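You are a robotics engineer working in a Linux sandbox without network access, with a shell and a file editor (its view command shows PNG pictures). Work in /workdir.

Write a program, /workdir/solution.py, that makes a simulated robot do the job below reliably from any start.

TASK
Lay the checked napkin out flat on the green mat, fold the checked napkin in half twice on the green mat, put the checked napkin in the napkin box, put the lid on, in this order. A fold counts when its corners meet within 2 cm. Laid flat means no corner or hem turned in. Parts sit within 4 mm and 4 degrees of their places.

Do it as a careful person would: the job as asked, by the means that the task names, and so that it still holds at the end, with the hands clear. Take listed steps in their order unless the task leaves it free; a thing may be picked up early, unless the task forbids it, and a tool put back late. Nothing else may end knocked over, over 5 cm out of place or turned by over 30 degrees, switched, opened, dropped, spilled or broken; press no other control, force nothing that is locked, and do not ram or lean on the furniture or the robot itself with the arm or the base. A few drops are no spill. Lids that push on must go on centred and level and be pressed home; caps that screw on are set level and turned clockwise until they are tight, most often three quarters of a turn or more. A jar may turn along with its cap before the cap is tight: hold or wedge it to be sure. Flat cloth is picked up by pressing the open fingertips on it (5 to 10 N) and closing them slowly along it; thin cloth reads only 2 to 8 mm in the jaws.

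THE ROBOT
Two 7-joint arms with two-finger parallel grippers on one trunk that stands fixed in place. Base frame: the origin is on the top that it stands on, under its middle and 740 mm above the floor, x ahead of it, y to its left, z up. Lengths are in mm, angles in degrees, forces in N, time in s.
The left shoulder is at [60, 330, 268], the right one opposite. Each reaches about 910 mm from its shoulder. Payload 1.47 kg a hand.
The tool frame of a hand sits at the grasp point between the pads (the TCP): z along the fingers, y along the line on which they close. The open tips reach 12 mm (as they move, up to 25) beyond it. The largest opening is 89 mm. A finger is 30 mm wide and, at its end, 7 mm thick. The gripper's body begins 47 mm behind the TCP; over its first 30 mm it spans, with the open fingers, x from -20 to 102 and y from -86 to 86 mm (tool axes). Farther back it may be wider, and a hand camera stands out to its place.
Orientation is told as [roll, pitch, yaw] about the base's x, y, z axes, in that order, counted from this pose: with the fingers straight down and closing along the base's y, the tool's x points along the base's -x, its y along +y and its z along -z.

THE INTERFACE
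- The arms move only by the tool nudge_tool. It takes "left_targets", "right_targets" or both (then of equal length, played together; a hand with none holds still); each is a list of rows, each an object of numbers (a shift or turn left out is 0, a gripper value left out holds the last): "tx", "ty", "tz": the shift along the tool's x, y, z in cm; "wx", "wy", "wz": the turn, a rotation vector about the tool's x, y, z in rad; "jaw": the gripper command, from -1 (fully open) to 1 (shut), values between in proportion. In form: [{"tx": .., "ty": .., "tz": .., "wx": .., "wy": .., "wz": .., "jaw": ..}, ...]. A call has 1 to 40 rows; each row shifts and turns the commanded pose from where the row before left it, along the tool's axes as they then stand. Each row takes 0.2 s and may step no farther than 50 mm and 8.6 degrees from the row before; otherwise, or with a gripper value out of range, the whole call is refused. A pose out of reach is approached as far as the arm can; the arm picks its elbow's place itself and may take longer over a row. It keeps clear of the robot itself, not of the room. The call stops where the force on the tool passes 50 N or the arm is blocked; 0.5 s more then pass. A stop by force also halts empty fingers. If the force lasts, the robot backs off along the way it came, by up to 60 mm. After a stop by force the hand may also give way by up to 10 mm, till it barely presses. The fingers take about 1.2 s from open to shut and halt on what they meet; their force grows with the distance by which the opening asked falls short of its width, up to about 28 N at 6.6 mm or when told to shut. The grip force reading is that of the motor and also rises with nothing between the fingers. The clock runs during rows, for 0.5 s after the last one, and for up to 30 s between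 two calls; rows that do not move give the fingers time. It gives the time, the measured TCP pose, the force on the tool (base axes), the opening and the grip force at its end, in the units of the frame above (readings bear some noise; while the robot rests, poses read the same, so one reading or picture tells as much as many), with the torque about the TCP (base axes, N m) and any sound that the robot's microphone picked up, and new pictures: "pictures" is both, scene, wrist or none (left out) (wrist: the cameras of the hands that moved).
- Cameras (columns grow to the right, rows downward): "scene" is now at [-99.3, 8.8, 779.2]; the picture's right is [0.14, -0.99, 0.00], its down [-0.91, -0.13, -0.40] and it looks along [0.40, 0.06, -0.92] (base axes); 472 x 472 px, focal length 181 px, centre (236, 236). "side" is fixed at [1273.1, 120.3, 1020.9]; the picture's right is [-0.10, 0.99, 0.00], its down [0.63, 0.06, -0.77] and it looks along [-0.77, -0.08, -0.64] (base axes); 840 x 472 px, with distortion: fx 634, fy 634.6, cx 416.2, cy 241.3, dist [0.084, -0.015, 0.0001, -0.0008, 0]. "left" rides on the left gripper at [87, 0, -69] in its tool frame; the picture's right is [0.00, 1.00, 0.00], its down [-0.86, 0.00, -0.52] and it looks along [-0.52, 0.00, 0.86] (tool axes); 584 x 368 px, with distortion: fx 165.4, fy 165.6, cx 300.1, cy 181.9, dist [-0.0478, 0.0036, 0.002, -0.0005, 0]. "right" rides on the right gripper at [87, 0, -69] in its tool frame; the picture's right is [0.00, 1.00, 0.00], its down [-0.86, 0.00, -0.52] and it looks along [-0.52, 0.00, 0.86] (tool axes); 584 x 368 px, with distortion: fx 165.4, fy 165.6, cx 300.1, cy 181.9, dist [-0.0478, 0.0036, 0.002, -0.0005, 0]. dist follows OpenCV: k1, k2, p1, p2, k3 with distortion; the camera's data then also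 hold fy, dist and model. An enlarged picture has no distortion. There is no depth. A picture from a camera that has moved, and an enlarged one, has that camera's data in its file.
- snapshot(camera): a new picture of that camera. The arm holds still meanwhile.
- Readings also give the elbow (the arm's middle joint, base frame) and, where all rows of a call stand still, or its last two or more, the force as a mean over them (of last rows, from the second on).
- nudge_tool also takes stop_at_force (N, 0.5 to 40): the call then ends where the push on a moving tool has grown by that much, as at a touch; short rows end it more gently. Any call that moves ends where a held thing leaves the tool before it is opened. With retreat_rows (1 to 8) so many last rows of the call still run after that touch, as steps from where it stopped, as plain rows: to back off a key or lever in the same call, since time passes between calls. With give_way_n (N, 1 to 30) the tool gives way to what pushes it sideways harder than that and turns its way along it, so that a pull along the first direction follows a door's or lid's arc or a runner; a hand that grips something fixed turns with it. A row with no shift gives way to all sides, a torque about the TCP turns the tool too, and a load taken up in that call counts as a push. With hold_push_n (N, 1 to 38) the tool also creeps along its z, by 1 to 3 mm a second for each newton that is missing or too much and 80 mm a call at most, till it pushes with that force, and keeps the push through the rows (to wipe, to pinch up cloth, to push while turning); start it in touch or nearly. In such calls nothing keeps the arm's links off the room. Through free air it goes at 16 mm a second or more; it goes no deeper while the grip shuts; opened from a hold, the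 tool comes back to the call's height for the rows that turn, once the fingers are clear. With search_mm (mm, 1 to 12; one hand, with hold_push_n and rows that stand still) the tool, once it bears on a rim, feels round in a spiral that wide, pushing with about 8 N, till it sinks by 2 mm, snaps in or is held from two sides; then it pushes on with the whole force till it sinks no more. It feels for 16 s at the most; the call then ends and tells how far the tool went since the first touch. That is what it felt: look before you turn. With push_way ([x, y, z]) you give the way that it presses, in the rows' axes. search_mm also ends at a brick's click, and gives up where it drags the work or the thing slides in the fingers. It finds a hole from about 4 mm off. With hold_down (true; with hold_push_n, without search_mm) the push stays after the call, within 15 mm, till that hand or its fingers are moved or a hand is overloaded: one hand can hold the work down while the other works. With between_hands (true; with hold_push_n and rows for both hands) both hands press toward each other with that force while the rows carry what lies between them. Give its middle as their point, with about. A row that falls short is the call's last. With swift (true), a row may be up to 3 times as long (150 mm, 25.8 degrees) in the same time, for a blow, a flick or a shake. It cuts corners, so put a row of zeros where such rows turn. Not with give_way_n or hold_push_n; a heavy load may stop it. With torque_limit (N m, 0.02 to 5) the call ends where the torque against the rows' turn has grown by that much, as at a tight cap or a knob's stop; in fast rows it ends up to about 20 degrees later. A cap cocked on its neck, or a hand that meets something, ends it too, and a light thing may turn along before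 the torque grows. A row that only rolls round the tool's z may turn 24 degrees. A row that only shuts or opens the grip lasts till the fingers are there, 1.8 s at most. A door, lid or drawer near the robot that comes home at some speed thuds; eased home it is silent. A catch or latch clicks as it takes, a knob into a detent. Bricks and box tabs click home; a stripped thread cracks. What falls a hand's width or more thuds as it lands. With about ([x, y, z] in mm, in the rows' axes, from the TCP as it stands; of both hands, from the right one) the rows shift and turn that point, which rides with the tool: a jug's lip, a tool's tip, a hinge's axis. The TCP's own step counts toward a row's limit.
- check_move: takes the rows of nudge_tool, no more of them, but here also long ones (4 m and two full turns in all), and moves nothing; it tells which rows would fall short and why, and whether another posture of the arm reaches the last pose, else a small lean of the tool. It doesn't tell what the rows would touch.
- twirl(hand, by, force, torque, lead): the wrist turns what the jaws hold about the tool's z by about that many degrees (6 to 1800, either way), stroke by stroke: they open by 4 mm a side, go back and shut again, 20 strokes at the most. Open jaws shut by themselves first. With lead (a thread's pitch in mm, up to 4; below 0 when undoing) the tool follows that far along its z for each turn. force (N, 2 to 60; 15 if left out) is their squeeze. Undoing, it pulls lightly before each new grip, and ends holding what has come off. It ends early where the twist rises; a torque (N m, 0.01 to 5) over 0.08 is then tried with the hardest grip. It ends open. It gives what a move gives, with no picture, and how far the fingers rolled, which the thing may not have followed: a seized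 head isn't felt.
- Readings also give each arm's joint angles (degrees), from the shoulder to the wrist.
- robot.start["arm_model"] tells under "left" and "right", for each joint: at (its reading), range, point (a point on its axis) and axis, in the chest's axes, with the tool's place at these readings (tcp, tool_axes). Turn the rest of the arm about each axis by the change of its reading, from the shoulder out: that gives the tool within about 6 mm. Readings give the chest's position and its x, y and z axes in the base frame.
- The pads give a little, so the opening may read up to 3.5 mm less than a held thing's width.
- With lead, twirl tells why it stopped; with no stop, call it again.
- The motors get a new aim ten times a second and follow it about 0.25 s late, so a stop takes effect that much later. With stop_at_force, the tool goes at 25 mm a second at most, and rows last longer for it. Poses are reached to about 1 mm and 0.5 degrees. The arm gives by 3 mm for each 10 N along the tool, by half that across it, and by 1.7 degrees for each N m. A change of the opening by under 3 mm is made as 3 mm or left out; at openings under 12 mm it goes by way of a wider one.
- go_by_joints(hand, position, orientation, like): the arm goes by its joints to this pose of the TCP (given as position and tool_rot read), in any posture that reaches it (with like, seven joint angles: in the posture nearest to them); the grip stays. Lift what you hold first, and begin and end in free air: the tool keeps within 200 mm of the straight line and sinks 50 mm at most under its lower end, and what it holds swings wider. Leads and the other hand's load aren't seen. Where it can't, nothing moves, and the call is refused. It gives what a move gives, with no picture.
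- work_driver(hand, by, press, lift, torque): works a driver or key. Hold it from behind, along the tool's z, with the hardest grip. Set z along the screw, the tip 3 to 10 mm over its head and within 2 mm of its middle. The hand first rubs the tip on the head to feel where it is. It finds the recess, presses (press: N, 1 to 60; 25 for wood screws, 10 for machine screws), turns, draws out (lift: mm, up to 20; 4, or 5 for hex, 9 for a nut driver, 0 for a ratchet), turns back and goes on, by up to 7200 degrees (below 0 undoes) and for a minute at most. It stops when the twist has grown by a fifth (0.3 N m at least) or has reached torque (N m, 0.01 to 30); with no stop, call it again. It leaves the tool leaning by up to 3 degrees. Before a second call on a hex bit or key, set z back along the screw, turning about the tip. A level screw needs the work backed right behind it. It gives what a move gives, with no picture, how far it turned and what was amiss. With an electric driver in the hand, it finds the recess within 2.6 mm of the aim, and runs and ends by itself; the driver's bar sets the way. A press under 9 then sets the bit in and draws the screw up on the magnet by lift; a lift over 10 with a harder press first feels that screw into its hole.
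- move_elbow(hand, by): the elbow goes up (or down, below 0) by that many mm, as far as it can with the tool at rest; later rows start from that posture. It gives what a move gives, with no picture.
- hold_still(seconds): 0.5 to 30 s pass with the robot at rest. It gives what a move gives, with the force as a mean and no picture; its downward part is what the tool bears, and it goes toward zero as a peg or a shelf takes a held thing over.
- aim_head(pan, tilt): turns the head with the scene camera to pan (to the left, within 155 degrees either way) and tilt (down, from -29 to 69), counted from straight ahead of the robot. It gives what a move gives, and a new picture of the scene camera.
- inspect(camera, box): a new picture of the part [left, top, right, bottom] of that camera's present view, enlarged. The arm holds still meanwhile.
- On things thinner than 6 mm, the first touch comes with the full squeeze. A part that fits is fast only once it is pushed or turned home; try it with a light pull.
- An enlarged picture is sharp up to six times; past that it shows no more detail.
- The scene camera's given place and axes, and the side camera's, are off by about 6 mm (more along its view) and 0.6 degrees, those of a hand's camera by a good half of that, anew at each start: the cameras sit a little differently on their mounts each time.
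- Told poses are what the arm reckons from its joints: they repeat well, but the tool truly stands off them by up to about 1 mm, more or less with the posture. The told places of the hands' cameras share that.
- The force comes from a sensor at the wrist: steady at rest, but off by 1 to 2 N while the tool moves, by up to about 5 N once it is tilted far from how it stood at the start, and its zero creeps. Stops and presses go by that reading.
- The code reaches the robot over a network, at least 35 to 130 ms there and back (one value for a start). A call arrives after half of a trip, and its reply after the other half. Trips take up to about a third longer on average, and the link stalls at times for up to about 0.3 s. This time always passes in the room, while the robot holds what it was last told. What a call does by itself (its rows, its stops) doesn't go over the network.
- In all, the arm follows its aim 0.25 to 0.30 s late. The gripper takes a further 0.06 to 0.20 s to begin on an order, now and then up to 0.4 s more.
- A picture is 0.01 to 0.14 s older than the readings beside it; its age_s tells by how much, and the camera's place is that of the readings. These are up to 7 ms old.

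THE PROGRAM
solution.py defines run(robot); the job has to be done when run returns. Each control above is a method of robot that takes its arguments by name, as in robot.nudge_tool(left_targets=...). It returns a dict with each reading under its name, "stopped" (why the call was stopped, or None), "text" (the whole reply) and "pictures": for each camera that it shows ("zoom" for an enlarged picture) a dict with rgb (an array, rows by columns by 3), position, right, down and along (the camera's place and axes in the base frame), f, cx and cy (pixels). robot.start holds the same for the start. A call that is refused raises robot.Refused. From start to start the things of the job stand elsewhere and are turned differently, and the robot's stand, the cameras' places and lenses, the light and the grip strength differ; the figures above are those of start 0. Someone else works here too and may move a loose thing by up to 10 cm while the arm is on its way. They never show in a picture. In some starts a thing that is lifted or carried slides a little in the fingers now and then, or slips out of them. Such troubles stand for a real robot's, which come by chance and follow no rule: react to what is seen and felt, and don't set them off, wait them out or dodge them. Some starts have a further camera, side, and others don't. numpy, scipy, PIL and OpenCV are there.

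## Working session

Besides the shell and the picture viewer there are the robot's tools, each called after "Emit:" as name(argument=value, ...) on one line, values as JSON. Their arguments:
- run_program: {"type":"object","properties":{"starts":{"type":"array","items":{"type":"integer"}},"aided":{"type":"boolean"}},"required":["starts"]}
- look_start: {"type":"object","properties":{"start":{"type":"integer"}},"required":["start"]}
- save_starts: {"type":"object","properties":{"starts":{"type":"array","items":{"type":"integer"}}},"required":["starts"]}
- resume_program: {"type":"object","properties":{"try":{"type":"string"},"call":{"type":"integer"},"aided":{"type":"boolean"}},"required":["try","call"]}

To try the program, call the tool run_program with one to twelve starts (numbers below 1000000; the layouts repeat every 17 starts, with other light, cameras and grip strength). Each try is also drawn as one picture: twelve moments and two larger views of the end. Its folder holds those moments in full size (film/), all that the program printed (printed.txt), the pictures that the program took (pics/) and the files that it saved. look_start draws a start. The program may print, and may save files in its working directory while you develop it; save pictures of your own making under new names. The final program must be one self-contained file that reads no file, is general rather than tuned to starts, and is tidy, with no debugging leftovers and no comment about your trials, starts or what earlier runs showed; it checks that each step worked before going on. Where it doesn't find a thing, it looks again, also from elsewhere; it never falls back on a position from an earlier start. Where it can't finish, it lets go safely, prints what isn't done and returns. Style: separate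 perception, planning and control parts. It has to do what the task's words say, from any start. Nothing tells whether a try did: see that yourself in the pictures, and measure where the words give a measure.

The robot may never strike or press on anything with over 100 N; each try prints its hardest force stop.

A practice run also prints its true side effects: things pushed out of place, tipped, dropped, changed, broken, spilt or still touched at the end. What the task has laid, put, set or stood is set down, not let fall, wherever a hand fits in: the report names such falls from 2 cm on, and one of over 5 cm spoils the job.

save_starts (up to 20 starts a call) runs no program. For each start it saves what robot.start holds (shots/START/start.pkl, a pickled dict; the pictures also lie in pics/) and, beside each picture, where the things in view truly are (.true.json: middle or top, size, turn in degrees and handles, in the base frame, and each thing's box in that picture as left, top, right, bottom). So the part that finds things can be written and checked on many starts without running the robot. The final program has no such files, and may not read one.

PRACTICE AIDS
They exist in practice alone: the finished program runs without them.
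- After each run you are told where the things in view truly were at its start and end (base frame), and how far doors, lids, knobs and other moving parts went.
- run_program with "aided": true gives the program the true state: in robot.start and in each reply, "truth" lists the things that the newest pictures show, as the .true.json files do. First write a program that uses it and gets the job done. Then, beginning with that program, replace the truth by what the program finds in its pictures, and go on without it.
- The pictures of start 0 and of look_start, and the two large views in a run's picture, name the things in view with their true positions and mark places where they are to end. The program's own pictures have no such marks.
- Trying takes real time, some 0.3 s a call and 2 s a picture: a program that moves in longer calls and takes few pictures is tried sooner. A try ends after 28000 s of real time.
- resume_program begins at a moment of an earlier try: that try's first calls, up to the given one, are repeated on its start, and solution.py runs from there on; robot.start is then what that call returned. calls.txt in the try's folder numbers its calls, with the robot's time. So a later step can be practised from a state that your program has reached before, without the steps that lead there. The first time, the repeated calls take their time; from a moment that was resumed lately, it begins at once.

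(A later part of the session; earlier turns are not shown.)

```bash
cd /workdir; cat src/c_plan.py
```

```text
# ======================================================================================
# Planning
# ======================================================================================
# A pose is [x, y, z, yaw, lean about x, lean about y] of a TCP. Its yaw is not wrapped, so
# that it also tells how far the wrist is wound. A stance is a dict of poses by hand.

TIP = 24.5             # how far nearly shut fingertips reach beyond the TCP
FREE_HEIGHT = 110.     # a TCP this high clears everything on the table
INSET = 17.            # from a side hem to the middle of a finger
DEEP = 39.             # from the held edge to the middle of a pinch that is sure to find cloth
SHALLOW = 18.          # the same for a pinch that arches the hem, which leaves it curled downward
VERY_EDGE = 10.        # the same for one that bends the hem up, as suits a napkin that is to be turned over
OVERHANG = 70.         # from the mat's far edge to where the napkin hangs clear of the table
BITE = 32.             # from the crease of the folded napkin to the inner fingers that take it
SCOOP_LEAN = 3.2
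IRONED = 58.           # from a hem to the fingers that pin the cloth while the others stroke it
STROKE = 72.           # the opening at the end of that stroke
GATHER = 72.           # how much of the folded napkin the fingers sweep together to raise both layers
NARROW_GAP = 121.      # the least distance between the hands when their cameras point outward
BOX_AHEAD = 28.        # from the crease of the folded napkin to the box that it is drawn into
HEM_ENDING = ((-50, 30), (-18, 5), (-10, 3))    # the last stops of a lay by a hem
NEARLY_FLAT = 0.75     # the share of the napkin's area from which its four edges are taken to be in sight
REST = {'left': np.array([300., 480., 260., -180., 0., 0.]),
        'right': np.array([300., -480., 260., -180., 0., 0.])}


def pose_at(xy, z, yaw, lean=(0., 0.)):
    return np.array([xy[0], xy[1], z, yaw, lean[0], lean[1]], float)


def finger_reach(opening):
    """How far the fingertips reach beyond the TCP; they swing on links."""
    return np.sqrt(53.4 ** 2 - (opening / 2 - 9) ** 2) - 27.9


def shifted(pose, xy=(0., 0.), z=0.):
    return pose + np.array([xy[0], xy[1], z, 0, 0, 0])


def raised(pose, z=FREE_HEIGHT):
    return shifted(pose, z=max(z - pose[2], 0))


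def lifted(stance, z):
    return {hand: shifted(pose, z=z) for hand, pose in stance.items()}


def wrist_way(lean):
    """The way from the fingertips to the wrist."""
    cos, sin = way(length(lean))
    return np.array([*-sin * left_of(unit(lean)), cos])


def tool_axes(pose):
    turn = Rotation.from_rotvec([*pose[4:], 0], degrees=True) * Rotation.from_euler('z', pose[3], degrees=True)
    return turn.as_matrix() @ np.diag([-1., 1., -1.])


def easy_yaw(hand, xy):
    """The yaw at which the wrist is in the middle of its range."""
    return heading(np.asarray(xy[:2]) - SHOULDER[hand]) - 180


def yaws_closing_along(hand, xy, direction):
    yaw = easy_yaw(hand, xy)
    yaw += wrap(heading(direction) - 90 - yaw, 180)
    return [yaw, yaw - 180, yaw + 180]


def wrist_of(pose):
    return pose[:3] + 282 * wrist_way(pose[4:])


def arm_slack(hand, pose):
    """How far a pose is from the arm's limits of reach and wrist turn; below zero beyond them."""
    wrist = wrist_of(pose)
    reach = 720 - length(wrist - [*SHOULDER[hand], 268])
    from_base = length(pose[:2] - SHOULDER[hand]) - np.interp(pose[2], (100, 280), (200, 170))
    twist = 152 - abs(pose[3] - easy_yaw(hand, wrist))
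    from_trunk = pose[0] + 140 * max(wrist_way(pose[4:])[0], 0) - np.interp(pose[2], (100, 250), (140, 85))
    return min(reach, from_base, twist, from_trunk)


def forearm_points(hand, pose):
    shoulder, wrist = np.array([*SHOULDER[hand], 268]), wrist_of(pose)
    span, along = min(length(wrist - shoulder), 728), unit(wrist - shoulder)
    ahead = (298 ** 2 + span ** 2 - 431 ** 2) / (2 * span)
    elbow = shoulder + ahead * along + np.sqrt(max(298 ** 2 - ahead ** 2, 0)) * unit(UP - along[2] * along)
    return np.vstack([np.linspace(elbow, wrist, 10), np.linspace(wrist, pose[:3], 6)[1:-1]])


def hand_footprint(pose):
    return pose[:2] + turned(np.array([[45., 90.], [-125., 90.], [-125., -90.], [45., -90.]]), pose[3])


def pair_slack(stance):
    """How much room the two arms and hands leave each other."""
    left, right = (forearm_points(hand, stance[hand]) for hand in HANDS)
    arms = np.linalg.norm(left[:, None] - right, axis=-1).min() - 105
    if length(stance['left'][:2] - stance['right'][:2]) > 400:
        return arms
    return min(arms, gap_between(*(hand_footprint(stance[hand]) for hand in HANDS)) - 10)


def slack(stances):
    """The least room along a list of stances."""
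    least = np.inf
    for stance in stances:
        least = min([least] + [arm_slack(hand, pose) for hand, pose in stance.items()])
        if len(stance) == 2 and least >= 0:
            least = min(least, pair_slack(stance))
        if least < 0:
            break
    return least


def parted(stance):
    """A stance with the hands drawn away from each other."""
    apart = 70 * unit((stance['left'] - stance['right'])[:2])
    return {hand: hover_pose(hand, pose[:2] + sign * apart, pose[2], pose[3])
            for (hand, pose), sign in zip(stance.items(), (1, -1))}


def swing(start, end):
    """Stances that take each hand from one pose to another on an arc round its arm's base."""
    def polar(hand, pose):
        offset = pose[:2] - SHOULDER[hand]
        return np.array([length(offset), heading(offset), *pose[2:]])

    def between(share):
        mixed = {hand: (1 - share) * polar(hand, start[hand]) + share * polar(hand, end[hand]) for hand in HANDS}
        return {hand: np.array([*SHOULDER[hand] + p[0] * way(p[1]), *p[2:]]) for hand, p in mixed.items()}

    rates = [100 * (between(a)[hand] - between(b)[hand]) for hand in HANDS for a, b in ((0, 0.01), (0.99, 1))]
    count = int(max(max(length(rate[:3]) / 48, length(rate[3:]) / 8.3) for rate in rates)) + 1
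    return [between((k + 1) / count) for k in range(count)]


def plan_travel(now, goal):
    """Stances that take both hands through free air to a goal without meeting."""
    def path(stops):
        return [start] + [stance for a, b in zip([start] + stops, stops + [end]) for stance in swing(a, b)]

    def room(stances):
        return min(map(pair_slack, stances))

    start, end = ({hand: raised(stance[hand]) for hand in HANDS} for stance in (now, goal))
    detours = ([[]] + [[{**start, hand: end[hand]}] for hand in HANDS]
               + [[{**end, hand: REST[hand]}] for hand in HANDS] + [[REST]])
    routes = [before + detour + after for detour in detours
              for before in ([], [parted(start)]) for after in ([], [parted(end)])]
    enough = min(5, pair_slack(start) - 1, pair_slack(end) - 1)
    best = next((p for p in map(path, routes) if room(p) >= enough), None) or max(map(path, routes), key=room)
    return best[:-1] + [end, goal][:1 + any(goal[hand][2] < FREE_HEIGHT for hand in HANDS)]


def work_centre(mat):
    """The place on the mat where both hands work best."""
    return np.clip([390., 0.], mat.centre - [45, 105], mat.centre + [45, 105])


def survey_pose(centre, z=370):
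    return pose_at(centre - [70, 0], z, -180, (0, -12))


def hover_pose(hand, xy, z, yaw=None):
    """A pose over a place, drawn toward or away from the arm's base as far as its reach needs."""
    offset = np.maximum(xy, [150, -np.inf]) - SHOULDER[hand]
    radius = np.clip(length(offset), 215, np.sqrt(712 ** 2 - (z + 14) ** 2))
    return pose_at(SHOULDER[hand] + radius * unit(offset), z, easy_yaw(hand, xy) if yaw is None else yaw)


# ----- box and lid --------------------------------------------------------------------

def base_footprints():
    circle = np.array([way(a) for a in range(0, 360, 30)])
    return [55 * circle] + [shoulder + 75 * circle for shoulder in SHOULDER.values()]


def plan_route(block, goal, obstacles, mat):
    """Places that lead a block to its goal past the obstacles, the goal last; None if there is no way."""
    obstacles = obstacles + base_footprints()
    allowed = [min(8, gap_between(block.corners(), o) - 2, gap_between(goal.corners(), o) - 2) for o in obstacles]
    middle = (block.centre + goal.centre) / 2
    detours = [[]] + [[replace(block, centre=middle + [dx, dy], yaw=yaw)]
                      for dx, dy in sorted(itertools.product(range(-180, 181, 60), repeat=2), key=length)
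                      for yaw in (goal.yaw, block.yaw) if mat.low[0] < middle[0] + dx < mat.high[0] - 60]
    for detour in detours:
        stops = [block, *detour, goal]
        places = [replace(block, centre=a.centre + share * (b.centre - a.centre), yaw=a.yaw + share * (b.yaw - a.yaw))
                  for a, b in zip(stops, stops[1:]) for share in np.linspace(0, 1, 9)[1:]]
        if all(gap_between(place.corners(), o) >= least for place in places for o, least in zip(obstacles, allowed)):
            return places
    return None


def riding_pose(pose, block, place):
    """Where a hand that holds a block goes when the block goes to another place."""
    turn = place.yaw - block.yaw
    return pose_at(place.centre + turned(pose[:2] - block.centre, turn), pose[2], pose[3] + turn)


def carried(block, grip, pose):
    """Where a block is once the hand that took it at `grip` has gone to `pose`."""
    turn = pose[3] - grip[3]
    return replace(block, centre=pose[:2] + turned(block.centre - grip[:2], turn), yaw=block.yaw + turn)


def grips_on(name, block, hand):
    """The poses in which a hand can take the box by a wall or the lid by its bow."""
    for k in range(4):
        outward = way(block.yaw + 90 * k)
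        xy = block.centre + (name == 'box') * outward * (BOX.side / 2 - 1.5)
        for yaw in yaws_closing_along(hand, xy, outward):
            yield pose_at(xy, 40 if name == 'box' else LID.top + 25, yaw)


def plan_carry(name, block, route, hand, cloth=None):
    """The poses of a hand that carries a block along a route, the grip first; None if it cannot."""
    def worth(poses):
        room = min(slack([{hand: pose} for pose in poses + [raised(poses[0]), raised(poses[-1])]]), 60)
        if cloth is not None and room > 0 and name == 'box':
            room *= np.clip(np.linalg.norm(cloth.outline - poses[0][:2], axis=1).min() / 60, 0.01, 1)
        return room

    best = max(([grip] + [riding_pose(grip, block, place) for place in route]
                for grip in grips_on(name, block, hand)), key=worth)
    return best if worth(best) > 0 else None


def parking_places(name, block, mat, obstacles):
    """Free places beside the work for the box or the lid, the best first."""
    side = 1 if name == 'box' else -1
    far = max(side * work_centre(mat)[1] + 385, side * block.centre[1])
    places = [replace(block, centre=np.array([x, side * y]), yaw=block.yaw - wrap(block.yaw, 90))
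              for x in np.arange(mat.high[0] - 90, mat.low[0] + 100, -20) for y in np.arange(far, far - 130, -20)]
    places = [place for place in places if all(gap_between(place.corners(), thing) > 10 for thing in obstacles)
              and min(gap_between(place.corners(), base) for base in base_footprints()) > 70]
    return sorted(places, key=lambda place: length(place.centre - block.centre) - 5 * side * place.centre[1])


def intruders(seen, known, mat):
    """Those of the blocks in sight that have come nearer to the work than they were."""
    def distance(block):
        return abs(block.centre[1] - work_centre(mat)[1])

    return {name: block for name, block in seen.items() if distance(block) < min(distance(known[name]), 385) - 35}


def plan_capping(lid, box, hand):
    """The grip on the lid and the place on the box that a hand can bring it to; None if it cannot."""
    def room(option):
        grip, seat = option
        end = riding_pose(grip, lid, seat)
        stances = [{hand: pose} for pose in (grip, raised(grip), end, raised(end, 150))]
        return min(slack(stances), 60) - 0.1 * abs(seat.yaw - lid.yaw)

    yaw = lid.yaw + wrap(box.yaw - lid.yaw, 90)
    seats = [replace(lid, centre=box.centre, yaw=yaw + turn) for turn in (0, 90, -90)]
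    best = max(itertools.product(grips_on('lid', lid, hand), seats), key=room)
    return best if room(best) > 5 else None


def plan_lid_route(lid, seat, box, obstacles, mat):
    """Places that lead the lid to its seat, each with its height: low until it comes to the box."""
    places = [lid] + (plan_route(lid, seat, obstacles, mat) or [seat])
    near = [gap_between(place.corners(), box.corners()) < 15 for place in places]
    return [(place, BOX.top + 7 if any(near[:k + 2]) else 8) for k, place in enumerate(places)]


def relay_places(lid, box, mat):
    """Places on the mat, clear of the box, where both hands reach the lid; the best first."""
    places = [replace(lid, centre=np.array([x, y], float), yaw=lid.yaw - wrap(lid.yaw, 90))
              for x in range(230, 480, 30) for y in range(-260, 0, 20)]
    places = [place for place in places if gap_between(place.corners(), box.corners()) > 30]
    return sorted(places, key=lambda place: length(place.centre - [max(330, mat.low[0] + 110), -60]))


# ----- holds on the napkin ------------------------------------------------------------

@dataclass
class Hold:
    """Places on the napkin, one for each hand that is to take it, and the way from them into the cloth.

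    Its kind is 'hem' for the very edge, 'loose' for two places farther in, 'tip' for one hand on a
    tip of the outline and 'heap' for one hand on the top of a heap.
    """
    kind: str
    places: list
    inward: np.ndarray
    depth: float = DEEP                 # how far they lie from the edge
    width: float = NAPKIN               # the most cloth that there can be along that edge
    closing: list = None                # the lines on which the fingers shut, if not the inward one
    flip: bool = False                  # whether the napkin is to be laid with its other face up


def edge_hold(a, b, toward, depth):
    along = unit(b - a)
    inward = normal_toward(along, toward - a)
    places = [a + INSET * along + depth * inward, b - INSET * along + depth * inward]
    return Hold('hem', places, inward, depth, length(b - a))


def edge_holds(corners, depth):
    """The holds on the four edges of a napkin that lies square."""
    return [edge_hold(a, b, corners.mean(0), depth) for a, b in zip(corners, np.roll(corners, -1, 0))]


def onto_cloth(cloth, place, line):
    """The nearest place where a pinch along a line has both fingers on the cloth."""
    for _, dx, dy in sorted((np.hypot(dx, dy), dx, dy) for dx in range(-48, 49, 4) for dy in range(-48, 49, 4)):
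        if cloth.covers([place + [dx, dy] + step * line for step in (-16, 0, 16)]).all():
            return place + [dx, dy]
    return place


def loose_hold(cloth, places, inward, depth=DEEP, width=NAPKIN):
    """A hold near the places whose pinches run with the checks, since the cloth hardly buckles aslant."""
< truncated lines 321-431 >
...verse=True)
    ways = [tip.inward if clear else unit(tip.inward + unit(cloth.centre - tip.place)) for tip in tips]
    return [loose_hold(cloth, [tip.place + (29 if clear else 36) * inward], inward) for tip, inward in zip(tips, ways)]


def is_free(places, blocks):
    """Whether fingers that come down on the places keep clear of the box's walls and of the lid."""
    def outside(block):
        return np.abs(turned(places - block.centre, -block.yaw)).max(-1) - block.side / 2

    return (np.abs(outside(blocks['box'])) > 38) & (outside(blocks['lid']) > 38)


def heap_hold(cloth, blocks):
    depth = cv2.distanceTransform(cloth.mask.astype(np.uint8), cv2.DIST_L2, 5) * is_free(cloth.top.xy, blocks)
    place = cloth.top.xy[np.unravel_index(depth.argmax(), depth.shape)]
    return Hold('heap', [place], cloth.along_checks(place, way(90)))


def unfolding_holds(cloth, blocks, history):
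    """The holds worth trying on a napkin that is not yet flat, the best first, given the lays so far."""
    last = history[-1] if history else None
    kinds = [lay.hold.kind for lay in history]
    tries = len(list(itertools.takewhile('loose'.__eq__, reversed(kinds))))
    holds = square_holds(cloth, history) if cloth.share > NEARLY_FLAT else []
    if kinds[-1:] in (['tip'], ['heap']):
        holds += pair_holds(cloth) + diagonal_holds(cloth) + hem_holds(cloth, last)
    elif tries < 5:
        holds += triangle_holds(cloth, 38 + 12 * min(tries, 3)) + hem_holds(cloth, last)
    heap, tips = [heap_hold(cloth, blocks)], tip_holds(cloth, False, last)
    holds += tip_holds(cloth, True, last) + (tips + heap if history else heap + tips)
    return [hold for hold in holds if is_free(np.array(hold.places), blocks).all()]


def halving_hold(cloth, a, b, inward):
    """The hold on both ends of a line along which the napkin is to be folded."""
    along, inset = unit(b - a), min(INSET, (length(b - a) - NARROW_GAP) / 2)
    places = [cloth.between_stripes(place, left_of(along)) for place in (a + inset * along, b - inset * along)]
    return Hold('middle', places, normal_toward(places[1] - places[0], inward), 0, length(b - a))


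def halving_holds(cloth):
    """The holds on the two lines that halve the napkin, each for either half to come out on top."""
    corners = cloth_corners(cloth)
    middles = (corners + np.roll(corners, -1, 0)) / 2
    return [halving_hold(cloth, middles[k - 1], middles[k - 3], corners.mean(0) - middles[k]) for k in range(4)]


# ----- moves with the napkin ----------------------------------------------------------

@dataclass
class Grasp:
    """Which hand takes which place of a hold, and at what yaw."""
    hold: Hold
    yaws: dict

    @property
    def middle(self):
        return np.mean(self.hold.places, 0)

    @property
    def gap(self):
        return length(self.hold.places[0] - self.hold.places[-1])

    @property
    def start(self):
        return self.stance(self.middle, 0)

    def stance(self, middle, height, turn=0., gap=None, lean=np.zeros(2)):
        """The stance with the fingertips at a height and the hold's middle over a place."""
        offsets = turned(np.array(self.hold.places) - self.middle, turn) * (gap / self.gap if gap else 1)
        tcp = at_height(middle, height) + TIP * wrist_way(lean)
        return {hand: pose_at(tcp[:2] + offset, tcp[2], yaw + turn, lean)
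                for (hand, yaw), offset in zip(self.yaws.items(), offsets)}

    def moved(self, shift):
        return Grasp(replace(self.hold, places=[place + shift for place in self.hold.places]), self.yaws)

    def pinning(self, opening, lean=0.):
        """The stance in which the inner fingers stand on the places; leaning, the outer ones are a little lower."""
        height = finger_reach(opening) - TIP - opening / 2 * np.radians(lean)
        stance = self.stance(self.middle - self.hold.inward * opening / 2, height)
        return {hand: pose_at(pose, pose[2], pose[3], left_of(-lean * self.hold.inward)) for hand, pose in stance.items()}

    def lift(self, middle, height, turn, lean):
        """Stances that lift the napkin and bring it, turned, over another place."""
        return [self.stance(self.middle + share * (middle - self.middle), 70 + share ** .6 * (height - 70),
                            share * turn, lean=share * lean) for share in np.linspace(0, 1, 7)]


def grasps_for(hold):
    """Every way to put hands on a hold."""
    closing = hold.closing or [hold.inward] * len(hold.places)
    for hands in itertools.permutations(HANDS, len(hold.places)):
        for yaws in itertools.product(*map(yaws_closing_along, hands, hold.places, closing)):
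            grasp = Grasp(hold, dict(zip(hands, yaws)))
            if slack([grasp.start, lifted(grasp.start, FREE_HEIGHT)]) >= 0:
                yield grasp


@dataclass
class Lay:
    """How the hands lay the napkin down: turned by `turn`, along `course`, counted from `origin`.

    Each stop of the profile has a run and a height. The profiles sink slowly while the hem meets the
    mat, so that it is brushed backward and cannot be folded under.
    """
    grasp: Grasp
    turn: float
    course: np.ndarray
    origin: np.ndarray
    profile: list
    over_edge: bool = False
    lean: float = 0.                    # how far the hands lean at first, to reach out farther

    @property
    def hold(self):
        return self.grasp.hold

    def lean_at(self, run):
        return left_of(self.course) * np.interp(run, (self.profile[0][0], -50), (self.lean, 0))

    def stances(self, gap=None):
        return [self.grasp.stance(self.origin + run * self.course, height, self.turn, gap, self.lean_at(run))
                for run, height in self.profile]

    def lift(self):
        run, height = self.profile[0]
        return self.grasp.lift(self.origin + run * self.course, height, self.turn, self.lean_at(run))


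def feasible(options, stances_of):
    """Of lays with their costs, those that the arms have room for: the cheapest for each grasp and course."""
    given = set()
    for _, lay in sorted(options, key=lambda option: option[0]):
        key = (id(lay.grasp), *lay.course)
        if key not in given and slack(stances_of(lay)) > 3 and slack(lay.lift()) >= 0:
            given.add(key)
            yield lay


def plan_hang(hold, mat):
    """Lifts a hold high with one hand and trails the cloth out across the mat."""
    profile = [(-450, 425), (-435, 385), (-350, 330), (-200, 190), (-50, 45), (0, 12)]
    options = []
    for grasp, side, dx in itertools.product(grasps_for(hold), (1, -1), (0, 40, -40)):
        course = way(90 * side)
        origin = np.clip(work_centre(mat) + [dx, 0] + 200 * course, mat.low + 50, mat.high - 50)
        turn = wrap(heading(-course) - heading(hold.inward))
        options.append((abs(dx) + 0.1 * abs(turn) + 30 * (side < 0), Lay(grasp, turn, course, origin, profile)))
    return feasible(options, Lay.stances)


def spreading_places(mat):
    """Places for the middle of the flat napkin, the best first."""
    return [np.clip(work_centre(mat) + shift, mat.centre - [55, 115], mat.centre + [55, 115])
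            for shift in ((0, 0), (-50, 0), (50, 30), (-50, -60), (0, 60), (50, 90))]


def turn_for(hold, course):
    """The turn that has the napkin trail behind hands that go along a course."""
    return wrap(course + (0 if hold.flip else 180) - heading(hold.inward))


def plan_spread(hold, mat):
    """Lifts a hold with both hands and lays the napkin out by trailing it; the origin is where they let go."""
    diagonal = hold.width > NAPKIN
    drop = (260 if diagonal else NAPKIN) - hold.depth
    ending = HEM_ENDING if hold.kind == 'hem' else [(-35, 42), (8, hold.depth - 4), (-10, 7)]
    options = []
    for grasp, course, spare in itertools.product(grasps_for(hold), (180, 0, 90, -90), (90, 65, 40, 10)):
        turn, travel = turn_for(hold, course), drop + spare + 10
        profile = [(-travel, drop + 17), (6 - travel, drop - 4), (spare + 40 - travel, drop - 38), *ending]
        for rank, middle in enumerate(spreading_places(mat)):
            lay = Lay(grasp, turn, way(course), middle + (NAPKIN / 2 - hold.depth) * way(course), profile)
            cost = 0.2 * abs(turn) + (150 if diagonal else 25) * abs(way(course)[1]) + 3 * rank - 0.7 * spare
            options.append((cost, lay))
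    return feasible(options, lambda lay: lay.stances(hold.width - 2 * INSET))


def plan_edge_draw(hold, mat):
    """Hangs the napkin beyond the table's far edge and draws it back over that, which opens flaps on its underside."""
    drop, options = NAPKIN - hold.depth, []
    for grasp, lean, (rank, middle) in itertools.product(grasps_for(hold), (8, 18, 28, 36), enumerate(spreading_places(mat))):
        origin = middle - [NAPKIN / 2 - hold.depth, 0]
        out = origin[0] - mat.high[0] - OVERHANG
        profile = [(out, drop + 17), (out, drop - 90), (out + 130, drop - 130), (-120, 70), *HEM_ENDING]
        options.append((lean + 6 * rank, Lay(grasp, turn_for(hold, 180), way(180), origin, profile, True, lean)))
    return feasible([option for option in options if abs(option[1].turn) < 125], lambda lay: lay.stances(NAPKIN - 2 * INSET))


def plan_unfolding(holds, mat):
    for hold in holds:
        if hold.kind == 'hem':
            yield from itertools.islice(plan_edge_draw(hold, mat), 2)
        yield from itertools.islice((plan_spread if len(hold.places) == 2 else plan_hang)(hold, mat), 2)


def plan_ironing(cloth, last):
    """Grasps on two opposite hems that reach all four corners; the hem that was let go last comes first."""
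    holds = edge_holds(outer_square(cloth), IRONED)
    pairs = []
    for k in sorted(range(4), key=lambda k: -reuse(holds[k], last)):
        grasps = [max(grasps_for(hold), key=lambda grasp: slack([grasp.start, grasp.pinning(STROKE)]), default=None)
                  for hold in (holds[k], holds[k - 2])]
        pairs.append([grasp for grasp in grasps if grasp and slack([grasp.pinning(STROKE)]) > 3])
    return max(pairs, key=len)


def plan_squaring(cloth):
    """The stances between which the hands draw out the short diagonal of a skewed napkin; None if it is square."""
    corners = outer_square(cloth)
    a, b = corners[1::2] if skew(corners) > 0 else corners[::2]
    along = unit(b - a)
    hold = Hold('middle', [a + 65 * along, b - 65 * along], along, closing=[turned(along, 45)] * 2)
    pulls = [(grasp.start, grasp.stance(grasp.middle, 0, gap=grasp.gap + 0.6 * abs(skew(corners)) + 3))
             for grasp in grasps_for(hold)]
    return max(pulls, key=slack, default=None) if abs(skew(corners)) > 10 else None


def facing(xy):
    """The heading across which two hands stand side by side over a place with their wrists wound alike."""
    return (easy_yaw('left', xy + [0, 60]) + easy_yaw('right', xy - [0, 60])) / 2 + 180


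def plan_fold(holds, mat, blocks, place, courses, hang, ending):
    """Lifts the napkin by a halving line and trails both halves down; the origin is where the crease comes to lie.

    `hang` is how far the halves reach below the fingers.
    """
    options = []
    for rank, hold in enumerate(holds):
        outline = np.array([[1, 1], [1, -1], [-1, -1], [-1, 1]]) * [NAPKIN / 4, hold.width / 2]
        grasps, shifts = list(grasps_for(hold)), itertools.product((0, -25, 25, -50), (0, -35, 35, -70))
        for shift, course, brush in itertools.product(shifts, courses, (125, 90, 55)):
            extent = turned(outline, course).max(0) + 20
            middle = np.clip(place, mat.low + extent, mat.high - extent) + shift
            course += facing(middle)
            trail = middle + turned(outline - (outline[:, :1] < 0) * [brush + 20, 0], course)
            if (mat.margin(middle + turned(outline, course)) > 15
                    and min(gap_between(trail, block.corners()) for block in blocks.values()) > 15):
                turn = turn_for(hold, course)
                profile = [(-165 - brush, hang + 31), (-160 - brush, hang + 7), (-160, hang - 29), *ending]
                cost = 10 * rank + 0.3 * length(shift) + 0.1 * abs(turn) - brush
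                options += [(cost, Lay(grasp, turn, way(course), middle + NAPKIN / 4 * way(course), profile))
                            for grasp in grasps]
    return feasible(options, Lay.stances)


def first_folds(cloth, mat, blocks):
    """The lays that leave the folded napkin pointing away from the robot."""
    return plan_fold(halving_holds(cloth), mat, blocks, (390., -20.), (90, -90), 147, [(-70, 38), (-22, 8), (-14, 4)])


def second_folds(cloth, toward_crease, mat, blocks):
    """The lays across the first fold, which leave room for the box; their holds begin at its crease.

    The stripes tell the middle of the top layer alone, so at the hems the outline has its say as well.
    """
    hems_middle = np.mean(sorted(cloth_corners(cloth), key=lambda corner: corner @ toward_crease)[:2], 0)
    holds = []
    for hold in sorted(halving_holds(cloth), key=lambda hold: hold.width)[:2]:
        at_hems, at_crease = sorted(hold.places, key=lambda place: place @ toward_crease)
        holds.append(replace(hold, places=[at_crease, at_hems + (hems_middle - at_hems) @ hold.inward / 2 * hold.inward]))
    lays = plan_fold(holds, mat, blocks, (410., -100.), (180,), 160 - GATHER / 2, [(-81, 30), (-40, 9)])
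    return (lay for lay in lays if length(lay.origin) > BOX_AHEAD + BOX.side + 65)


def crease_hold(cloth, toward_crease):
    """The hold for one hand on the middle of a crease."""
    hold = min(edge_holds(cloth_corners(cloth), BITE), key=lambda edge: edge.inward @ toward_crease)
    return replace(hold, places=[np.mean(hold.places, 0)])


def packing_places(hold, box):
    """The box straight ahead of the crease, in each of its turns."""
    centre = hold.places[0] - (hold.depth + BOX_AHEAD + BOX.side / 2) * hold.inward
    yaw = box.yaw + wrap(heading(hold.inward) - box.yaw, 90)
    return [replace(box, centre=centre, yaw=yaw + turn) for turn in (0, 90, -90)]


def packing_path(grasp, box):
    """Stances that draw the napkin over the nearest wall into the box, so low that its layers cannot slide.

    Each stop has a run from that wall, a height and a lean that keeps the wrist off the robot's trunk.
    """
    profile = [(-50, 65, 0), (-30, 78, 0), (10, 78, 0), (60, 66, 2), (100, 50, 8), (130, 31, 14),
               (166, 15, 18), (155, 15, 18)]
    turn = wrap(box.yaw - heading(grasp.hold.inward), 90)
    inward = turned(grasp.hold.inward, turn)
    return [grasp.stance(box.centre + (BOX_INSIDE / 2 - run) * inward, height, turn, lean=left_of(lean * inward))
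            for run, height, lean in profile]


def packing_grasps(hold, box):
    """The grasps on the crease, that with the most room on its way into the box first."""
    def room(grasp):
        return sum(min(slack([stance]), 40) for stance in packing_path(grasp, box))

    return sorted(grasps_for(hold), key=room, reverse=True)
```

```bash
cd /workdir; sed -n 318,435p src/c_plan.py
```

```text
def loose_hold(cloth, places, inward, depth=DEEP, width=NAPKIN):
    """A hold near the places whose pinches run with the checks, since the cloth hardly buckles aslant."""
    closing = [cloth.along_checks(place, inward) for place in places]
    places = [onto_cloth(cloth, place, line) for place, line in zip(places, closing)]
    if len(places) == 1:
        return Hold('tip', places, inward, depth, width, closing)
    return Hold('loose', places, normal_toward(places[1] - places[0], inward), depth, width, closing)


def reuse(hold, last):
    """From 1 for a hold on the edge that was let go last to -1 for one on the edge that trailed."""
    return 0 if last is None or len(last.hold.places) == 1 else float(-last.course @ hold.inward)


def square_holds(cloth, history):
    """Holds on the hems of a nearly flat napkin. A turned-in edge is left to hang, since a pinch would fix it.

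    A flap that the table's edge has twice failed to open lies on top, so the napkin is then turned over.
    """
    last = history[-1] if history else None
    flip = len(history) > 1 and all(lay.over_edge and not lay.hold.flip for lay in history[-2:])
    short = shortfalls(cloth, outer_square(cloth))
    wear = 6 if last is not None and last.hold.kind == 'hem' else 25

    def flaws(k):
        hold = holds[k]
        slant = heading(cloth.along_checks(np.mean(hold.places, 0) + 30 * hold.inward, hold.inward)) - heading(hold.inward)
        averted = hold.inward[0] * (1 if flip else -1) > 0.7
        return (short[k] + short[k - 3] + 2 * max(NAPKIN - 4 - hold.width, 0) + 2.5 * abs(wrap(slant))
                + wear * reuse(hold, last) + 20 * averted)

    holds = edge_holds(cloth_corners(cloth), VERY_EDGE if flip else SHALLOW)
    return [replace(holds[k], width=NAPKIN, flip=flip) for k in sorted(range(4), key=flaws)]


def hem_end(cloth, corner, sign):
    """Where the hem that leaves a corner, ahead or back along the outline, is lost from sight."""
    points = cloth.along_outline(corner.index, 0, sign * (NAPKIN + 40))
    end, lag = 25, 14
    while end < len(points) - 1:
        run = unit(points[end] - points[0])
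        if (unit(points[end] - points[end - lag]) @ run < np.cos(np.radians(38))
                or length(points[end] - points[0]) > NAPKIN + 8):
            break
        end += 1
    run = unit(points[end - lag] - points[0])
    for k in range(50, end - 35, 20):
        if cloth.follows_checks(points[k] + 22 * sign * left_of(run), points[k + 10] - points[k - 10]) < 0.1:
            return points[k]
    return points[np.argmax((points[:end] - points[0]) @ run)]


def hem_holds(cloth, last):
    """Holds along a hem that runs out from a clear corner, the most promising first."""
    found = []
    for corner, sign in itertools.product([c for c in cloth.corners if c.clear], (1, -1)):
        end = hem_end(cloth, corner, sign)
        other = min(cloth.corners, key=lambda c: length(c.place - end))
        end, quality = (other.place, other.quality) if length(other.place - end) < 20 else (end, 0)
        reach = length(end - corner.place)
        whole = other.clear and quality > 0 and reach > NAPKIN - 22
        if reach > 0.62 * NAPKIN and cloth.share > 0.33:
            hold = replace(edge_hold(corner.place, end, cloth.centre, SHALLOW), width=NAPKIN)
            if not whole or cloth.share < 0.62:
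                hold = loose_hold(cloth, [p + (DEEP - SHALLOW) * hold.inward for p in hold.places], hold.inward)
            found.append((2 * reach / NAPKIN + corner.quality + quality + whole - reuse(hold, last), hold))
    return [hold for _, hold in sorted(found, key=lambda item: -item[0])]


def pair_holds(cloth):
    """Holds on two clear corners that are near enough to each other to share a hem."""
    pairs = itertools.combinations([corner for corner in cloth.corners if corner.clear], 2)
    return [loose_hold(cloth, [corner.place + 30 * corner.inward for corner in (a, b)],
                       normal_toward(b.place - a.place, a.inward + b.inward), depth=21)
            for a, b in sorted(pairs, key=lambda pair: -pair[0].quality - pair[1].quality)
            if 120 < length(a.place - b.place) < NAPKIN + 10]


def far_ends(cloth):
    points = cloth.outline[::2]
    apart = np.linalg.norm(points[:, None] - points, axis=-1)
    return points[list(np.unravel_index(apart.argmax(), apart.shape))]


def diagonal_holds(cloth):
    """Holds on both ends of a napkin that is drawn out along its diagonal; they lay it as a triangle."""
    a, b = far_ends(cloth)
    along = unit(b - a)
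    return [loose_hold(cloth, [a + 40 * along, b - 40 * along], side * normal_toward(along, way(0)),
                       width=min(length(b - a) + 44, 414)) for side in (1, -1) if length(b - a) > 1.1 * NAPKIN]


def triangle_holds(cloth, depth):
    """Holds on one end of a triangle and on its apex, far enough in to catch the top layer alone."""
    ends = far_ends(cloth)
    heights = np.abs((cloth.outline - ends[0]) @ left_of(unit(ends[1] - ends[0])))
    if length(ends[1] - ends[0]) < 1.1 * NAPKIN or heights.max() < 135 or not 0.36 < cloth.share < 0.7:
        return []
    apex = cloth.outline[heights.argmax()]
    if cloth.share * NAPKIN ** 2 > 0.78 * heights.max() * length(ends[1] - ends[0]):
        return []
    inside = apex + depth * (unit(ends[0] - apex) + unit(ends[1] - apex))
    edges = [edge_hold(apex, end, cloth.centre, DEEP) for end in sorted(ends, key=lambda e: -length(e - apex))]
    return [loose_hold(cloth, [inside, edge.places[1]], edge.inward) for edge in edges]


def tip_holds(cloth, clear, last):
    """Holds for one hand on the clear corners, or on the other tips of the outline; those that trailed first."""
    def promise(corner):
        trailed = last is not None and (corner.place - cloth.centre) @ last.course < 0
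        return corner.quality + length(corner.place - cloth.centre) / 150 + 0.5 * trailed

    tips = sorted((corner for corner in cloth.corners if corner.clear == clear), key=promise, reverse=True)
    ways = [tip.inward if clear else unit(tip.inward + unit(cloth.centre - tip.place)) for tip in tips]
    return [loose_hold(cloth, [tip.place + (29 if clear else 36) * inward], inward) for tip, inward in zip(tips, ways)]
```

```bash
cd /workdir; cat src/d_control.py; cat dev/hook.py
```

```text
# ======================================================================================
# Control
# ======================================================================================

WIDE_OPEN = 89.
PINCH_OPENINGS = {'hem': 26., 'loose': 32., 'tip': 30., 'heap': 44., 'middle': 30.}
COMPLIANCE = np.array([0.15, 0.15, 0.3])    # how far the arm gives for each newton


class Arms:
    """Moves the hands along stances and keeps track of their commanded poses."""

    def __init__(self, robot):
        self.robot = robot
        self.readings = dict(robot.start)
        self.aim = {hand: self.measured(hand) for hand in HANDS}

    def call(self, control, **arguments):
        try:
            reply = getattr(self.robot, control)(**arguments)
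        except self.robot.Refused as refusal:
            raise Setback(f'{control} was refused: {refusal}')
        self.readings.update(reply)
        return reply

    def measured(self, hand):
        turn = Rotation.from_euler('xyz', self.readings[f'{hand}_tool_rot'], degrees=True)
        axis = turn.apply(UP)
        lean = unit(np.cross(UP, axis)) * np.degrees(np.arccos(np.clip(axis[2], -1, 1)))
        yaw = (Rotation.from_rotvec(lean, degrees=True).inv() * turn).as_rotvec(degrees=True)[2]
        position = self.readings[f'{hand}_position']
        wound = self.readings[f'{hand}_joint angles'][6] * (1 if hand == 'left' else -1)
        expected = easy_yaw(hand, position) + wound
        return pose_at(position, position[2], expected + wrap(yaw - expected), lean)

    def opening(self, hand):
        return self.readings[f'{hand}_opening']

    def push(self, hand):
        return self.readings[f'{hand}_force'][2]

    def holds(self, hand):
        return self.opening(hand) > 0.5

    def squeezes(self, hand):
        return self.readings[f'{hand}_gripper_force'] > 10

    def stance(self, hands, xy=(0., 0.), z=0.):
        return {hand: shifted(self.aim[hand], xy, z) for hand in hands}

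    def rows(self, stances, openings, step, turn):
        """The stances, each with its opening, and as many between them as keep the steps and turns small."""
        rows, last = [], self.aim
        for stance, jaws in zip(stances, openings):
            change = {hand: pose - last[hand] for hand, pose in stance.items()}
            count = int(max(max(length(c[:3]) / step, length(c[3:]) / turn) for c in change.values())) + 1
            rows += [({hand: last[hand] + change[hand] * (k + 1) / count for hand in stance}, jaws)
                     for k in range(count)]
            last = stance
        return rows

    def targets(self, rows):
        """The rows as the robot takes them."""
        targets, last = {f'{hand}_targets': [] for hand in rows[0][0]}, self.aim
        for stance, jaws in rows:
            for hand, pose in stance.items():
                axes = tool_axes(last[hand])
                shift = axes.T @ (pose - last[hand])[:3] / 10
                turn = Rotation.from_matrix(axes.T @ tool_axes(pose)).as_rotvec()
                row = dict(zip(('tx', 'ty', 'tz', 'wx', 'wy', 'wz'), map(float, [*shift, *turn])))
                if jaws is not None:
                    row['jaw'] = float(np.clip(1 - 2 * jaws / WIDE_OPEN, -1, 1))
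                targets[f'{hand}_targets'].append(row)
            last = stance
        return targets

    def reaches(self, stances):
        """Whether the robot finds the stances within reach from where the hands are."""
        rows = self.rows(stances, [None] * len(stances), step=400, turn=90)
        return 'fall short' not in self.call('check_move', **self.targets(rows))['text']

    def move(self, stances, opening=None, step=40., may_stop=False, guarded=True, **options):
        """Moves through the stances; `opening` is one for all of them or a list. Tells whether it was stopped."""
        rows = self.rows(stances, opening if isinstance(opening, list) else [opening] * len(stances), step, 8.4)
        if guarded and min(pair_slack({**self.aim, **stance}) for stance, _ in rows) < min(pair_slack(self.aim), 0) - 12:
            raise Setback('the hands would come too close to each other')
        for first in range(0, len(rows), 40):
            stopped = self.send(rows[first:first + 40], options)
            if stopped and not may_stop:
                raise Setback(stopped)
            if stopped:
                return True
        return False

    def send(self, rows, options):
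        stopped = self.call('nudge_tool', **self.targets(rows), **options)['stopped']
        for hand, aim in rows[-1][0].items():
            pose = self.measured(hand)
            pose[:3] -= COMPLIANCE * self.readings[f'{hand}_force']
            error = pose - aim
            if 'hold_push_n' not in options and (length(error[:3]) > 15 or length(error[3:]) > 6):
                stopped = stopped or f'the {hand} hand fell short of its aim'
            self.aim[hand] = aim + error * (1 if stopped else np.array([1, 1, 1, 0.3, 0.3, 0.3]))
        return stopped

    def wait(self, hands, rows=1, opening=None, **options):
        self.move([self.stance(hands)] * rows, opening, **options)

    def travel(self, goal, opening=WIDE_OPEN):
        """Takes empty hands through free air; a hand with no goal goes out of the way."""
        def go():
            stances = plan_travel(self.aim, {**REST, **goal})
            self.move(stances, [None] + [opening] * (len(stances) - 1), step=49)

        try:
            go()
        except Setback:
            self.move([{hand: raised(pose) for hand, pose in self.aim.items()}], may_stop=True, guarded=False)
            for hand in HANDS * 2:
                self.move(swing(self.aim, {**self.aim, hand: REST[hand]}), step=49, may_stop=True, guarded=False)
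            go()

    def press(self, stance, force):
        """Lets the fingers bear on the cloth, and tells how far each hand has gone from the stance's height."""
        for _ in range(4):
            self.wait(stance, 2, hold_push_n=force)
            if all(self.push(hand) > 0.5 * force for hand in stance):
                break
        return {hand: self.aim[hand][2] - pose[2] for hand, pose in stance.items()}

    def pinch(self, stance, kind):
        """Presses the open fingers onto the cloth and shuts them; this takes the top layer alone."""
        opening = PINCH_OPENINGS[kind]
        for height in (18, 7) if kind == 'heap' else ():
            self.move([lifted(stance, 60), lifted(stance, height)], opening, step=20)
            self.wait(stance, opening=0)
            self.move([self.stance(stance, z=14)], may_stop=True)
            if all(map(self.holds, stance)):
                return
        for wider in (0, 8, 16):
            self.move([lifted(stance, 14), lifted(stance, 2.5)], opening + wider)
            self.press(stance, 5 + wider / 5)
            self.wait(stance, opening=0, hold_push_n=5 + wider / 5)
            self.move([self.stance(stance, z=14)], may_stop=True)
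            stance = {hand: pose for hand, pose in stance.items() if not self.holds(hand)}
            if not stance:
                return
        raise Setback('the fingers are empty')

    def wedged(self, hand):
        """Whether a wad keeps the fingers from closing on the other layers."""
        return self.opening(hand) > 5.5

    def bear_on(self, stance, opening):
        """Lowers wide open fingers onto the cloth and presses them on it."""
        self.move([lifted(stance, 9)] * 3 + [lifted(stance, finger_reach(opening) - TIP + 2.5)], opening)
        self.press(stance, 8)

    def sweep(self, hands, opening):
        """Shuts the pressing fingers slowly; from far apart they move all layers."""
        openings = [*np.arange(opening - 6, 0, -6), 0, 0, 0, 0]
        if self.move([self.stance(hands)] * len(openings), openings, hold_push_n=8, may_stop=True):
            self.wait(hands, 4, 0, may_stop=True)
        DEV.note('INFO sweep', [(hand, self.opening(hand), self.push(hand)) for hand in hands])

    def scoop(self, grasp):
        """Pins the cloth with the inner finger while the outer one pushes its edge up; this takes all layers.

        Where the edge wedges the fingers, the inner one draws the top layer back a little and they shut again.
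        """
        def close(steps):
            self.move([lifted(grasp.moved(drawn * grasp.hold.inward).pinning(max(opening, 4), SCOOP_LEAN), sink)
                       for opening, drawn in steps], [float(opening) for opening, _ in steps], may_stop=True)
            DEV.note('INFO scoop', self.opening(hand), self.push(hand))

        (hand,), widest = grasp.yaws, grasp.hold.depth + 10
        start = grasp.pinning(widest, SCOOP_LEAN)
        self.move([lifted(start, 40), lifted(start, 6)], widest, step=25)
        sink = self.press(start, 5)[hand]
        close([(opening, 0) for opening in [*np.repeat(np.arange(widest, 11, -5), 2), *[0] * 8]])
        for before, drawn in ((0, 7), (7, 13)):
            if self.wedged(hand):
                close([(20, before)] * 3 + [(20, drawn)] * 2 + [(14, drawn)] * 2 + [(0, drawn)] * 7)
        self.move([self.stance(start, z=16)], may_stop=True)
        if not self.holds(hand):
            raise Setback('the fingers are empty')

    def stretch(self, widest):
        """Parts the hands until the cloth between them is taut, and tells how far apart they may be."""
        apart = self.aim['left'][:2] - self.aim['right'][:2]
        half = unit(apart) * max(widest - length(apart), 0) / 2
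        self.move([{'left': shifted(self.aim['left'], half), 'right': shifted(self.aim['right'], -half)}],
                  step=3.5, may_stop=True, stop_at_force=2.5)
        if not all(map(self.holds, HANDS)):
            raise Setback('the cloth has slipped from the fingers')
        return length(self.aim['left'][:2] - self.aim['right'][:2]) - 6

    def iron(self, grasp):
        """Pins the cloth with the inner fingers while the outer ones stroke it flat, out past its hem."""
        openings = [*np.linspace(12, STROKE, 11), STROKE]
        start, *_ = stances = [grasp.pinning(opening) for opening in openings]
        self.travel(lifted(start, FREE_HEIGHT - TIP), openings[0])
        self.move([lifted(start, 16), lifted(start, 2.5)])
        sink = self.press(start, 8)
        self.move([{hand: shifted(pose, z=sink[hand]) for hand, pose in stance.items()} for stance in stances], openings,
                  may_stop=True)
        self.move([self.stance(start, z=30)], may_stop=True)

    def draw_apart(self, start, end):
        """Slides the cloth under the pressing fingers from one stance to another."""
        self.travel(lifted(start, FREE_HEIGHT - TIP), 24)
        self.move([lifted(start, 16), lifted(start, 2.5)])
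        sink = self.press(start, 6)
        self.move([{hand: shifted(pose, z=sink[hand]) for hand, pose in end.items()}] * 2, step=2, may_stop=True)
        self.move([self.stance(start, z=30)], may_stop=True)

    def let_fall_outward(self, hands, inward):
        """Opens the hands by their outer fingers alone, so that the held edge falls outward, and rises."""
        openings = [12., 20., 28., 28.]
        self.move([self.stance(hands, -inward * o / 2) for o in openings] + [self.stance(hands, -36 * inward, 34)],
                  openings + [None], step=15)


class Eyes:
    """Takes pictures, and keeps what it has learnt about the mounts of the hands' cameras."""

    def __init__(self, arms):
        self.arms = arms
        self.mounts = {camera: np.zeros(6) for camera in (*HANDS, 'scene')}

    def snapshot(self, camera):
        return View(self.arms.call('snapshot', camera=camera)['pictures'][camera], self.mounts[camera])

    def close_up(self, camera, points, view=None):
        """An enlarged view that shows the points, as far as the camera's present view has them."""
        view = view or self.snapshot(camera)
        pixels = view.project(points)
        pixels = pixels[np.isfinite(pixels).all(1)]
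        size = view.picture['rgb'].shape[1::-1]
        low = np.clip(pixels.min(0, initial=1e4), 0, size)
        high = np.clip(pixels.max(0, initial=-1e4), 0, size)
        if min(high - low) < 12:
            return view
        reply = self.arms.call('inspect', camera=camera, box=[int(v) for v in (*low, *high)])
        return View(reply['pictures']['zoom'], self.mounts[camera])

    def turn_head(self, pan, tilt):
        return View(self.arms.call('aim_head', pan=pan, tilt=tilt)['pictures']['scene'])


# ---- development hook (not in the final program) ----
import time as _time, pickle as _pickle, glob as _glob, traceback as _tb, os as _os
np.set_printoptions(precision=1, suppress=True, linewidth=220)
class _Dev:
    def __init__(s): s.f=open('log.txt','a',buffering=1); s.n=0; s.k=0; s.t0=_time.time(); s.truth={}; s.clock=0; s.base=0
    def note(s,*a): print('  NOTE',*[round(float(x),1) if isinstance(x,(float,np.floating)) else x for x in a],file=s.f)
    def show(s,cloth,marks=None,text=''):
        t=cloth.top; im=np.ascontiguousarray(np.clip(t.rgb,0,255).astype(np.uint8)[::-1,::-1,::-1]); H,W=im.shape[:2]
        px=lambda p:(int(round(W-1-(p[1]-t.low[1])/t.step)),int(round(H-1-(p[0]-t.low[0])/t.step)))
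        if marks is None: s.k+=1; s.cloth=cloth
        for c in cloth.corners:
            if c.quality>0.15: cv2.putText(im,'%d'%(c.quality*100),px(c.place-c.inward*24+[-6,14]),0,0.6,(0,0,255) if c.quality>0.4 else (255,0,0),2)
        for p in (marks if marks is not None else []): cv2.drawMarker(im,px(p),(0,0,0),cv2.MARKER_CROSS,16,2)
        for p in s.truth.get('checked napkin',{}).get('own_corners',[]): cv2.circle(im,px(p),3,(255,255,0),1)
        cv2.putText(im,f'call {s.n+s.base} '+text,(4,H-8),0,0.6,(255,255,255),2)
        cv2.imwrite(f'top_{s.k:02d}.png',im)
        if text: s.note('plan',text)
    def plan(s,lay):
        s.show(s.cloth,lay.hold.places,f"{lay.hold.kind}{' FLIP' if lay.hold.flip else ''} w{lay.hold.width:.0f} {''.join(h[0] for h in lay.grasp.yaws)} t{lay.turn:.0f} c{heading(lay.course):.0f} {lay.profile[0][0]:.0f}")
    def save(s,view,tag): cv2.imwrite(f'peek_{s.n+s.base:04d}_{tag}.png',view.picture['rgb'][:,:,::-1])
    def stage(s,job,name,extra=None):
        st={k:v for k,v in job.__dict__.items() if k not in('arms','eyes')}; st['extra']=extra
        st['history']=[(l.hold.__dict__,l.grasp.yaws,l.turn,l.course,l.origin,l.profile) for l in job.history]
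        st['blocks']={k:dict(v.__dict__) for k,v in job.blocks.items()}; st['homes']={k:dict(v.__dict__) for k,v in job.homes.items()}; st['mat']=dict(job.mat.__dict__)
        _pickle.dump((s.clock,st,job.eyes.mounts,job.arms.aim),open(f'state_{s.n+s.base:04d}.pkl','wb')); s.note('STAGE',name,'call',s.n+s.base)
        if s.clock>MAXCLOCK+{'unfold':0,'packed':60}.get(name,1e9): raise GiveUp('dev time cap')
    def restore(s,job,folder):
        clock=job.arms.readings['clock']; best=None
        for f in sorted(_glob.glob(f'/workdir/runs/{folder}/state_*.pkl')):
            d=_pickle.load(open(f,'rb'))
            if d[0]<=clock+0.3: best=d; s.base=int(f[-8:-4])
        c,st,mounts,aim=best; job.__dict__.update(st); job.eyes.mounts=mounts
        job.blocks={k:Block(**v) for k,v in st['blocks'].items()}; job.homes={k:Block(**v) for k,v in st.get('homes',{}).items()}; job.mat=Mat(**st['mat'])
        job.history=[Lay(Grasp(Hold(**{k:v for k,v in a.items() if k in Hold.__dataclass_fields__}),y),*r) for a,y,*r in st.get('history',[])]
        s.note('restored',c,clock)
    def peek(s,arms,tag,on=True,box=(210,130,390,270)):
        if PEEK and on:
            for h in HANDS:
                d=arms.call('inspect',camera=h,box=list(box)); cv2.imwrite(f'peek_{s.n+s.base:04d}_{tag}_{h[0]}.png',d['pictures']['zoom']['rgb'][:,:,::-1])
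    def shot(s,arms,h,tag,box=(200,130,400,270)):
        if PEEK: d=arms.call('inspect',camera=h,box=list(box)); cv2.imwrite(f'peek_{s.n+s.base:04d}_{tag}_{h[0]}.png',d['pictures']['zoom']['rgb'][:,:,::-1])
    def corners(s,job,lay,tag):
        hands=list(lay.grasp.yaws)
        if PEEK and tag not in('before','end'):
            for h in (hands if tag=='pinched' else hands[-1:]):
                d=job.arms.call('inspect',camera=h,box=[110,50,490,310]); cv2.imwrite(f'peek_{s.n+s.base:04d}_{tag}_{h[0]}.png',d['pictures']['zoom']['rgb'][:,:,::-1])
        if 'checked napkin' not in s.truth: return
        C=np.array(s.truth['checked napkin']['own_corners'],float)
        o,c=(lay.grasp.middle,lay.hold.inward) if tag in('before','pinched','tent') else (lay.origin,-lay.course)
        if tag=='before':
            u=(C[:,:2]-o)@c; v=(C[:,:2]-o)@left_of(c); s.order=np.lexsort((v,u>u.mean())) if len(hands)==2 else np.arange(4)
        C=C[s.order]; s.note('REL',tag,np.round(np.c_[(C[:,:2]-o)@c,(C[:,:2]-o)@left_of(c),C[:,2]]).astype(int).tolist())
        if tag=='end':
            D=np.linalg.norm(C[:,None]-C,axis=-1); s.note('RESULT',np.round(np.sort(D[np.triu_indices(4,1)])).astype(int).tolist(),'top',s.truth['checked napkin']['top_z'])
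    def lay(s,grasp): return Lay(grasp,0,-grasp.hold.inward,grasp.middle,[(0,0)])
    def rel(s,grasp,tag):
        if 'checked napkin' not in s.truth: return
        C=np.array(s.truth['checked napkin']['own_corners'],float)[s.order]; o,c=grasp.middle,grasp.hold.inward
        s.note('REL',tag,np.round(np.c_[(C[:,:2]-o)@c,(C[:,:2]-o)@left_of(c),C[:,2]]).astype(int).tolist())
    def wrap(s,robot):
        dev=s
        class Proxy:
            start=robot.start; Refused=robot.Refused
            def __getattr__(p,name):
                def f(**k):
                    d=getattr(robot,name)(**k); dev.n+=1; dev.clock=d.get('clock',dev.clock)
                    opts={a:b for a,b in k.items() if 'targets' not in a}; rows=len(k.get('left_targets') or k.get('right_targets') or [])
                    hs=[h for h in HANDS if h+'_targets' in k and name!='check_move']
                    print(f"[{dev.n+dev.base} {_time.time()-dev.t0:.0f}s c{dev.clock}] {name[:5]} {rows or ''} {opts or ''}",*[f"{h[0]}:{np.array(d[h+'_position'])} {np.array(d[h+'_tool_rot'])} F{d[h+'_force']} M{d[h+'_moment']} o{d[h+'_opening']} g{d[h+'_gripper_force']:.0f} j{[round(x) for x in d[h+'_joint angles'][2::2]]}" for h in hs],file=dev.f)
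                    for l in d['text'].split('\n'):
                        if not l.startswith(('left_','right_','clock','chest','head ')) and 'times; it has' not in l and 'joints allow' not in l and l!='taken' and 'stops so far' not in l: print('    !',l,file=dev.f)
                    for t in d.get('truth') or []:
                        if 'centre' in t and d.get('pictures') and 'shirt' not in t['name']:
                            old=dev.truth.get(t['name']); dev.truth[t['name']]=t
                            if 'own_corners' in t:
                                if old is None or old['own_corners']!=t['own_corners']:
                                    C=np.array(t['own_corners']); D=np.linalg.norm(C[:,None]-C,axis=-1)
                                    print('  TRUE napkin',C.astype(int).tolist(),'open',t['lies_open'],'top',t['top_z'],'d',np.round(D[[0,1,2,3,0,1],[1,2,3,0,2,3]]).astype(int).tolist(),file=dev.f)
                            elif old is None or (old['centre'],old['yaw'])!=(t['centre'],t['yaw']): print('  TRUE',t['name'],t['centre'],t['yaw'],'tilt',t.get('tilt'),t.get('foot_top_z'),file=dev.f)
                    return d
                return f
        return Proxy()
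DEV=_Dev(); PEEK=True; MAXCLOCK=470
_run=run
def run(robot):
    try: (experiment if 'experiment' in globals() else _run)(DEV.wrap(robot))
    except Exception: DEV.note('EXCEPTION',_tb.format_exc()); print(_tb.format_exc()[-600:])
```

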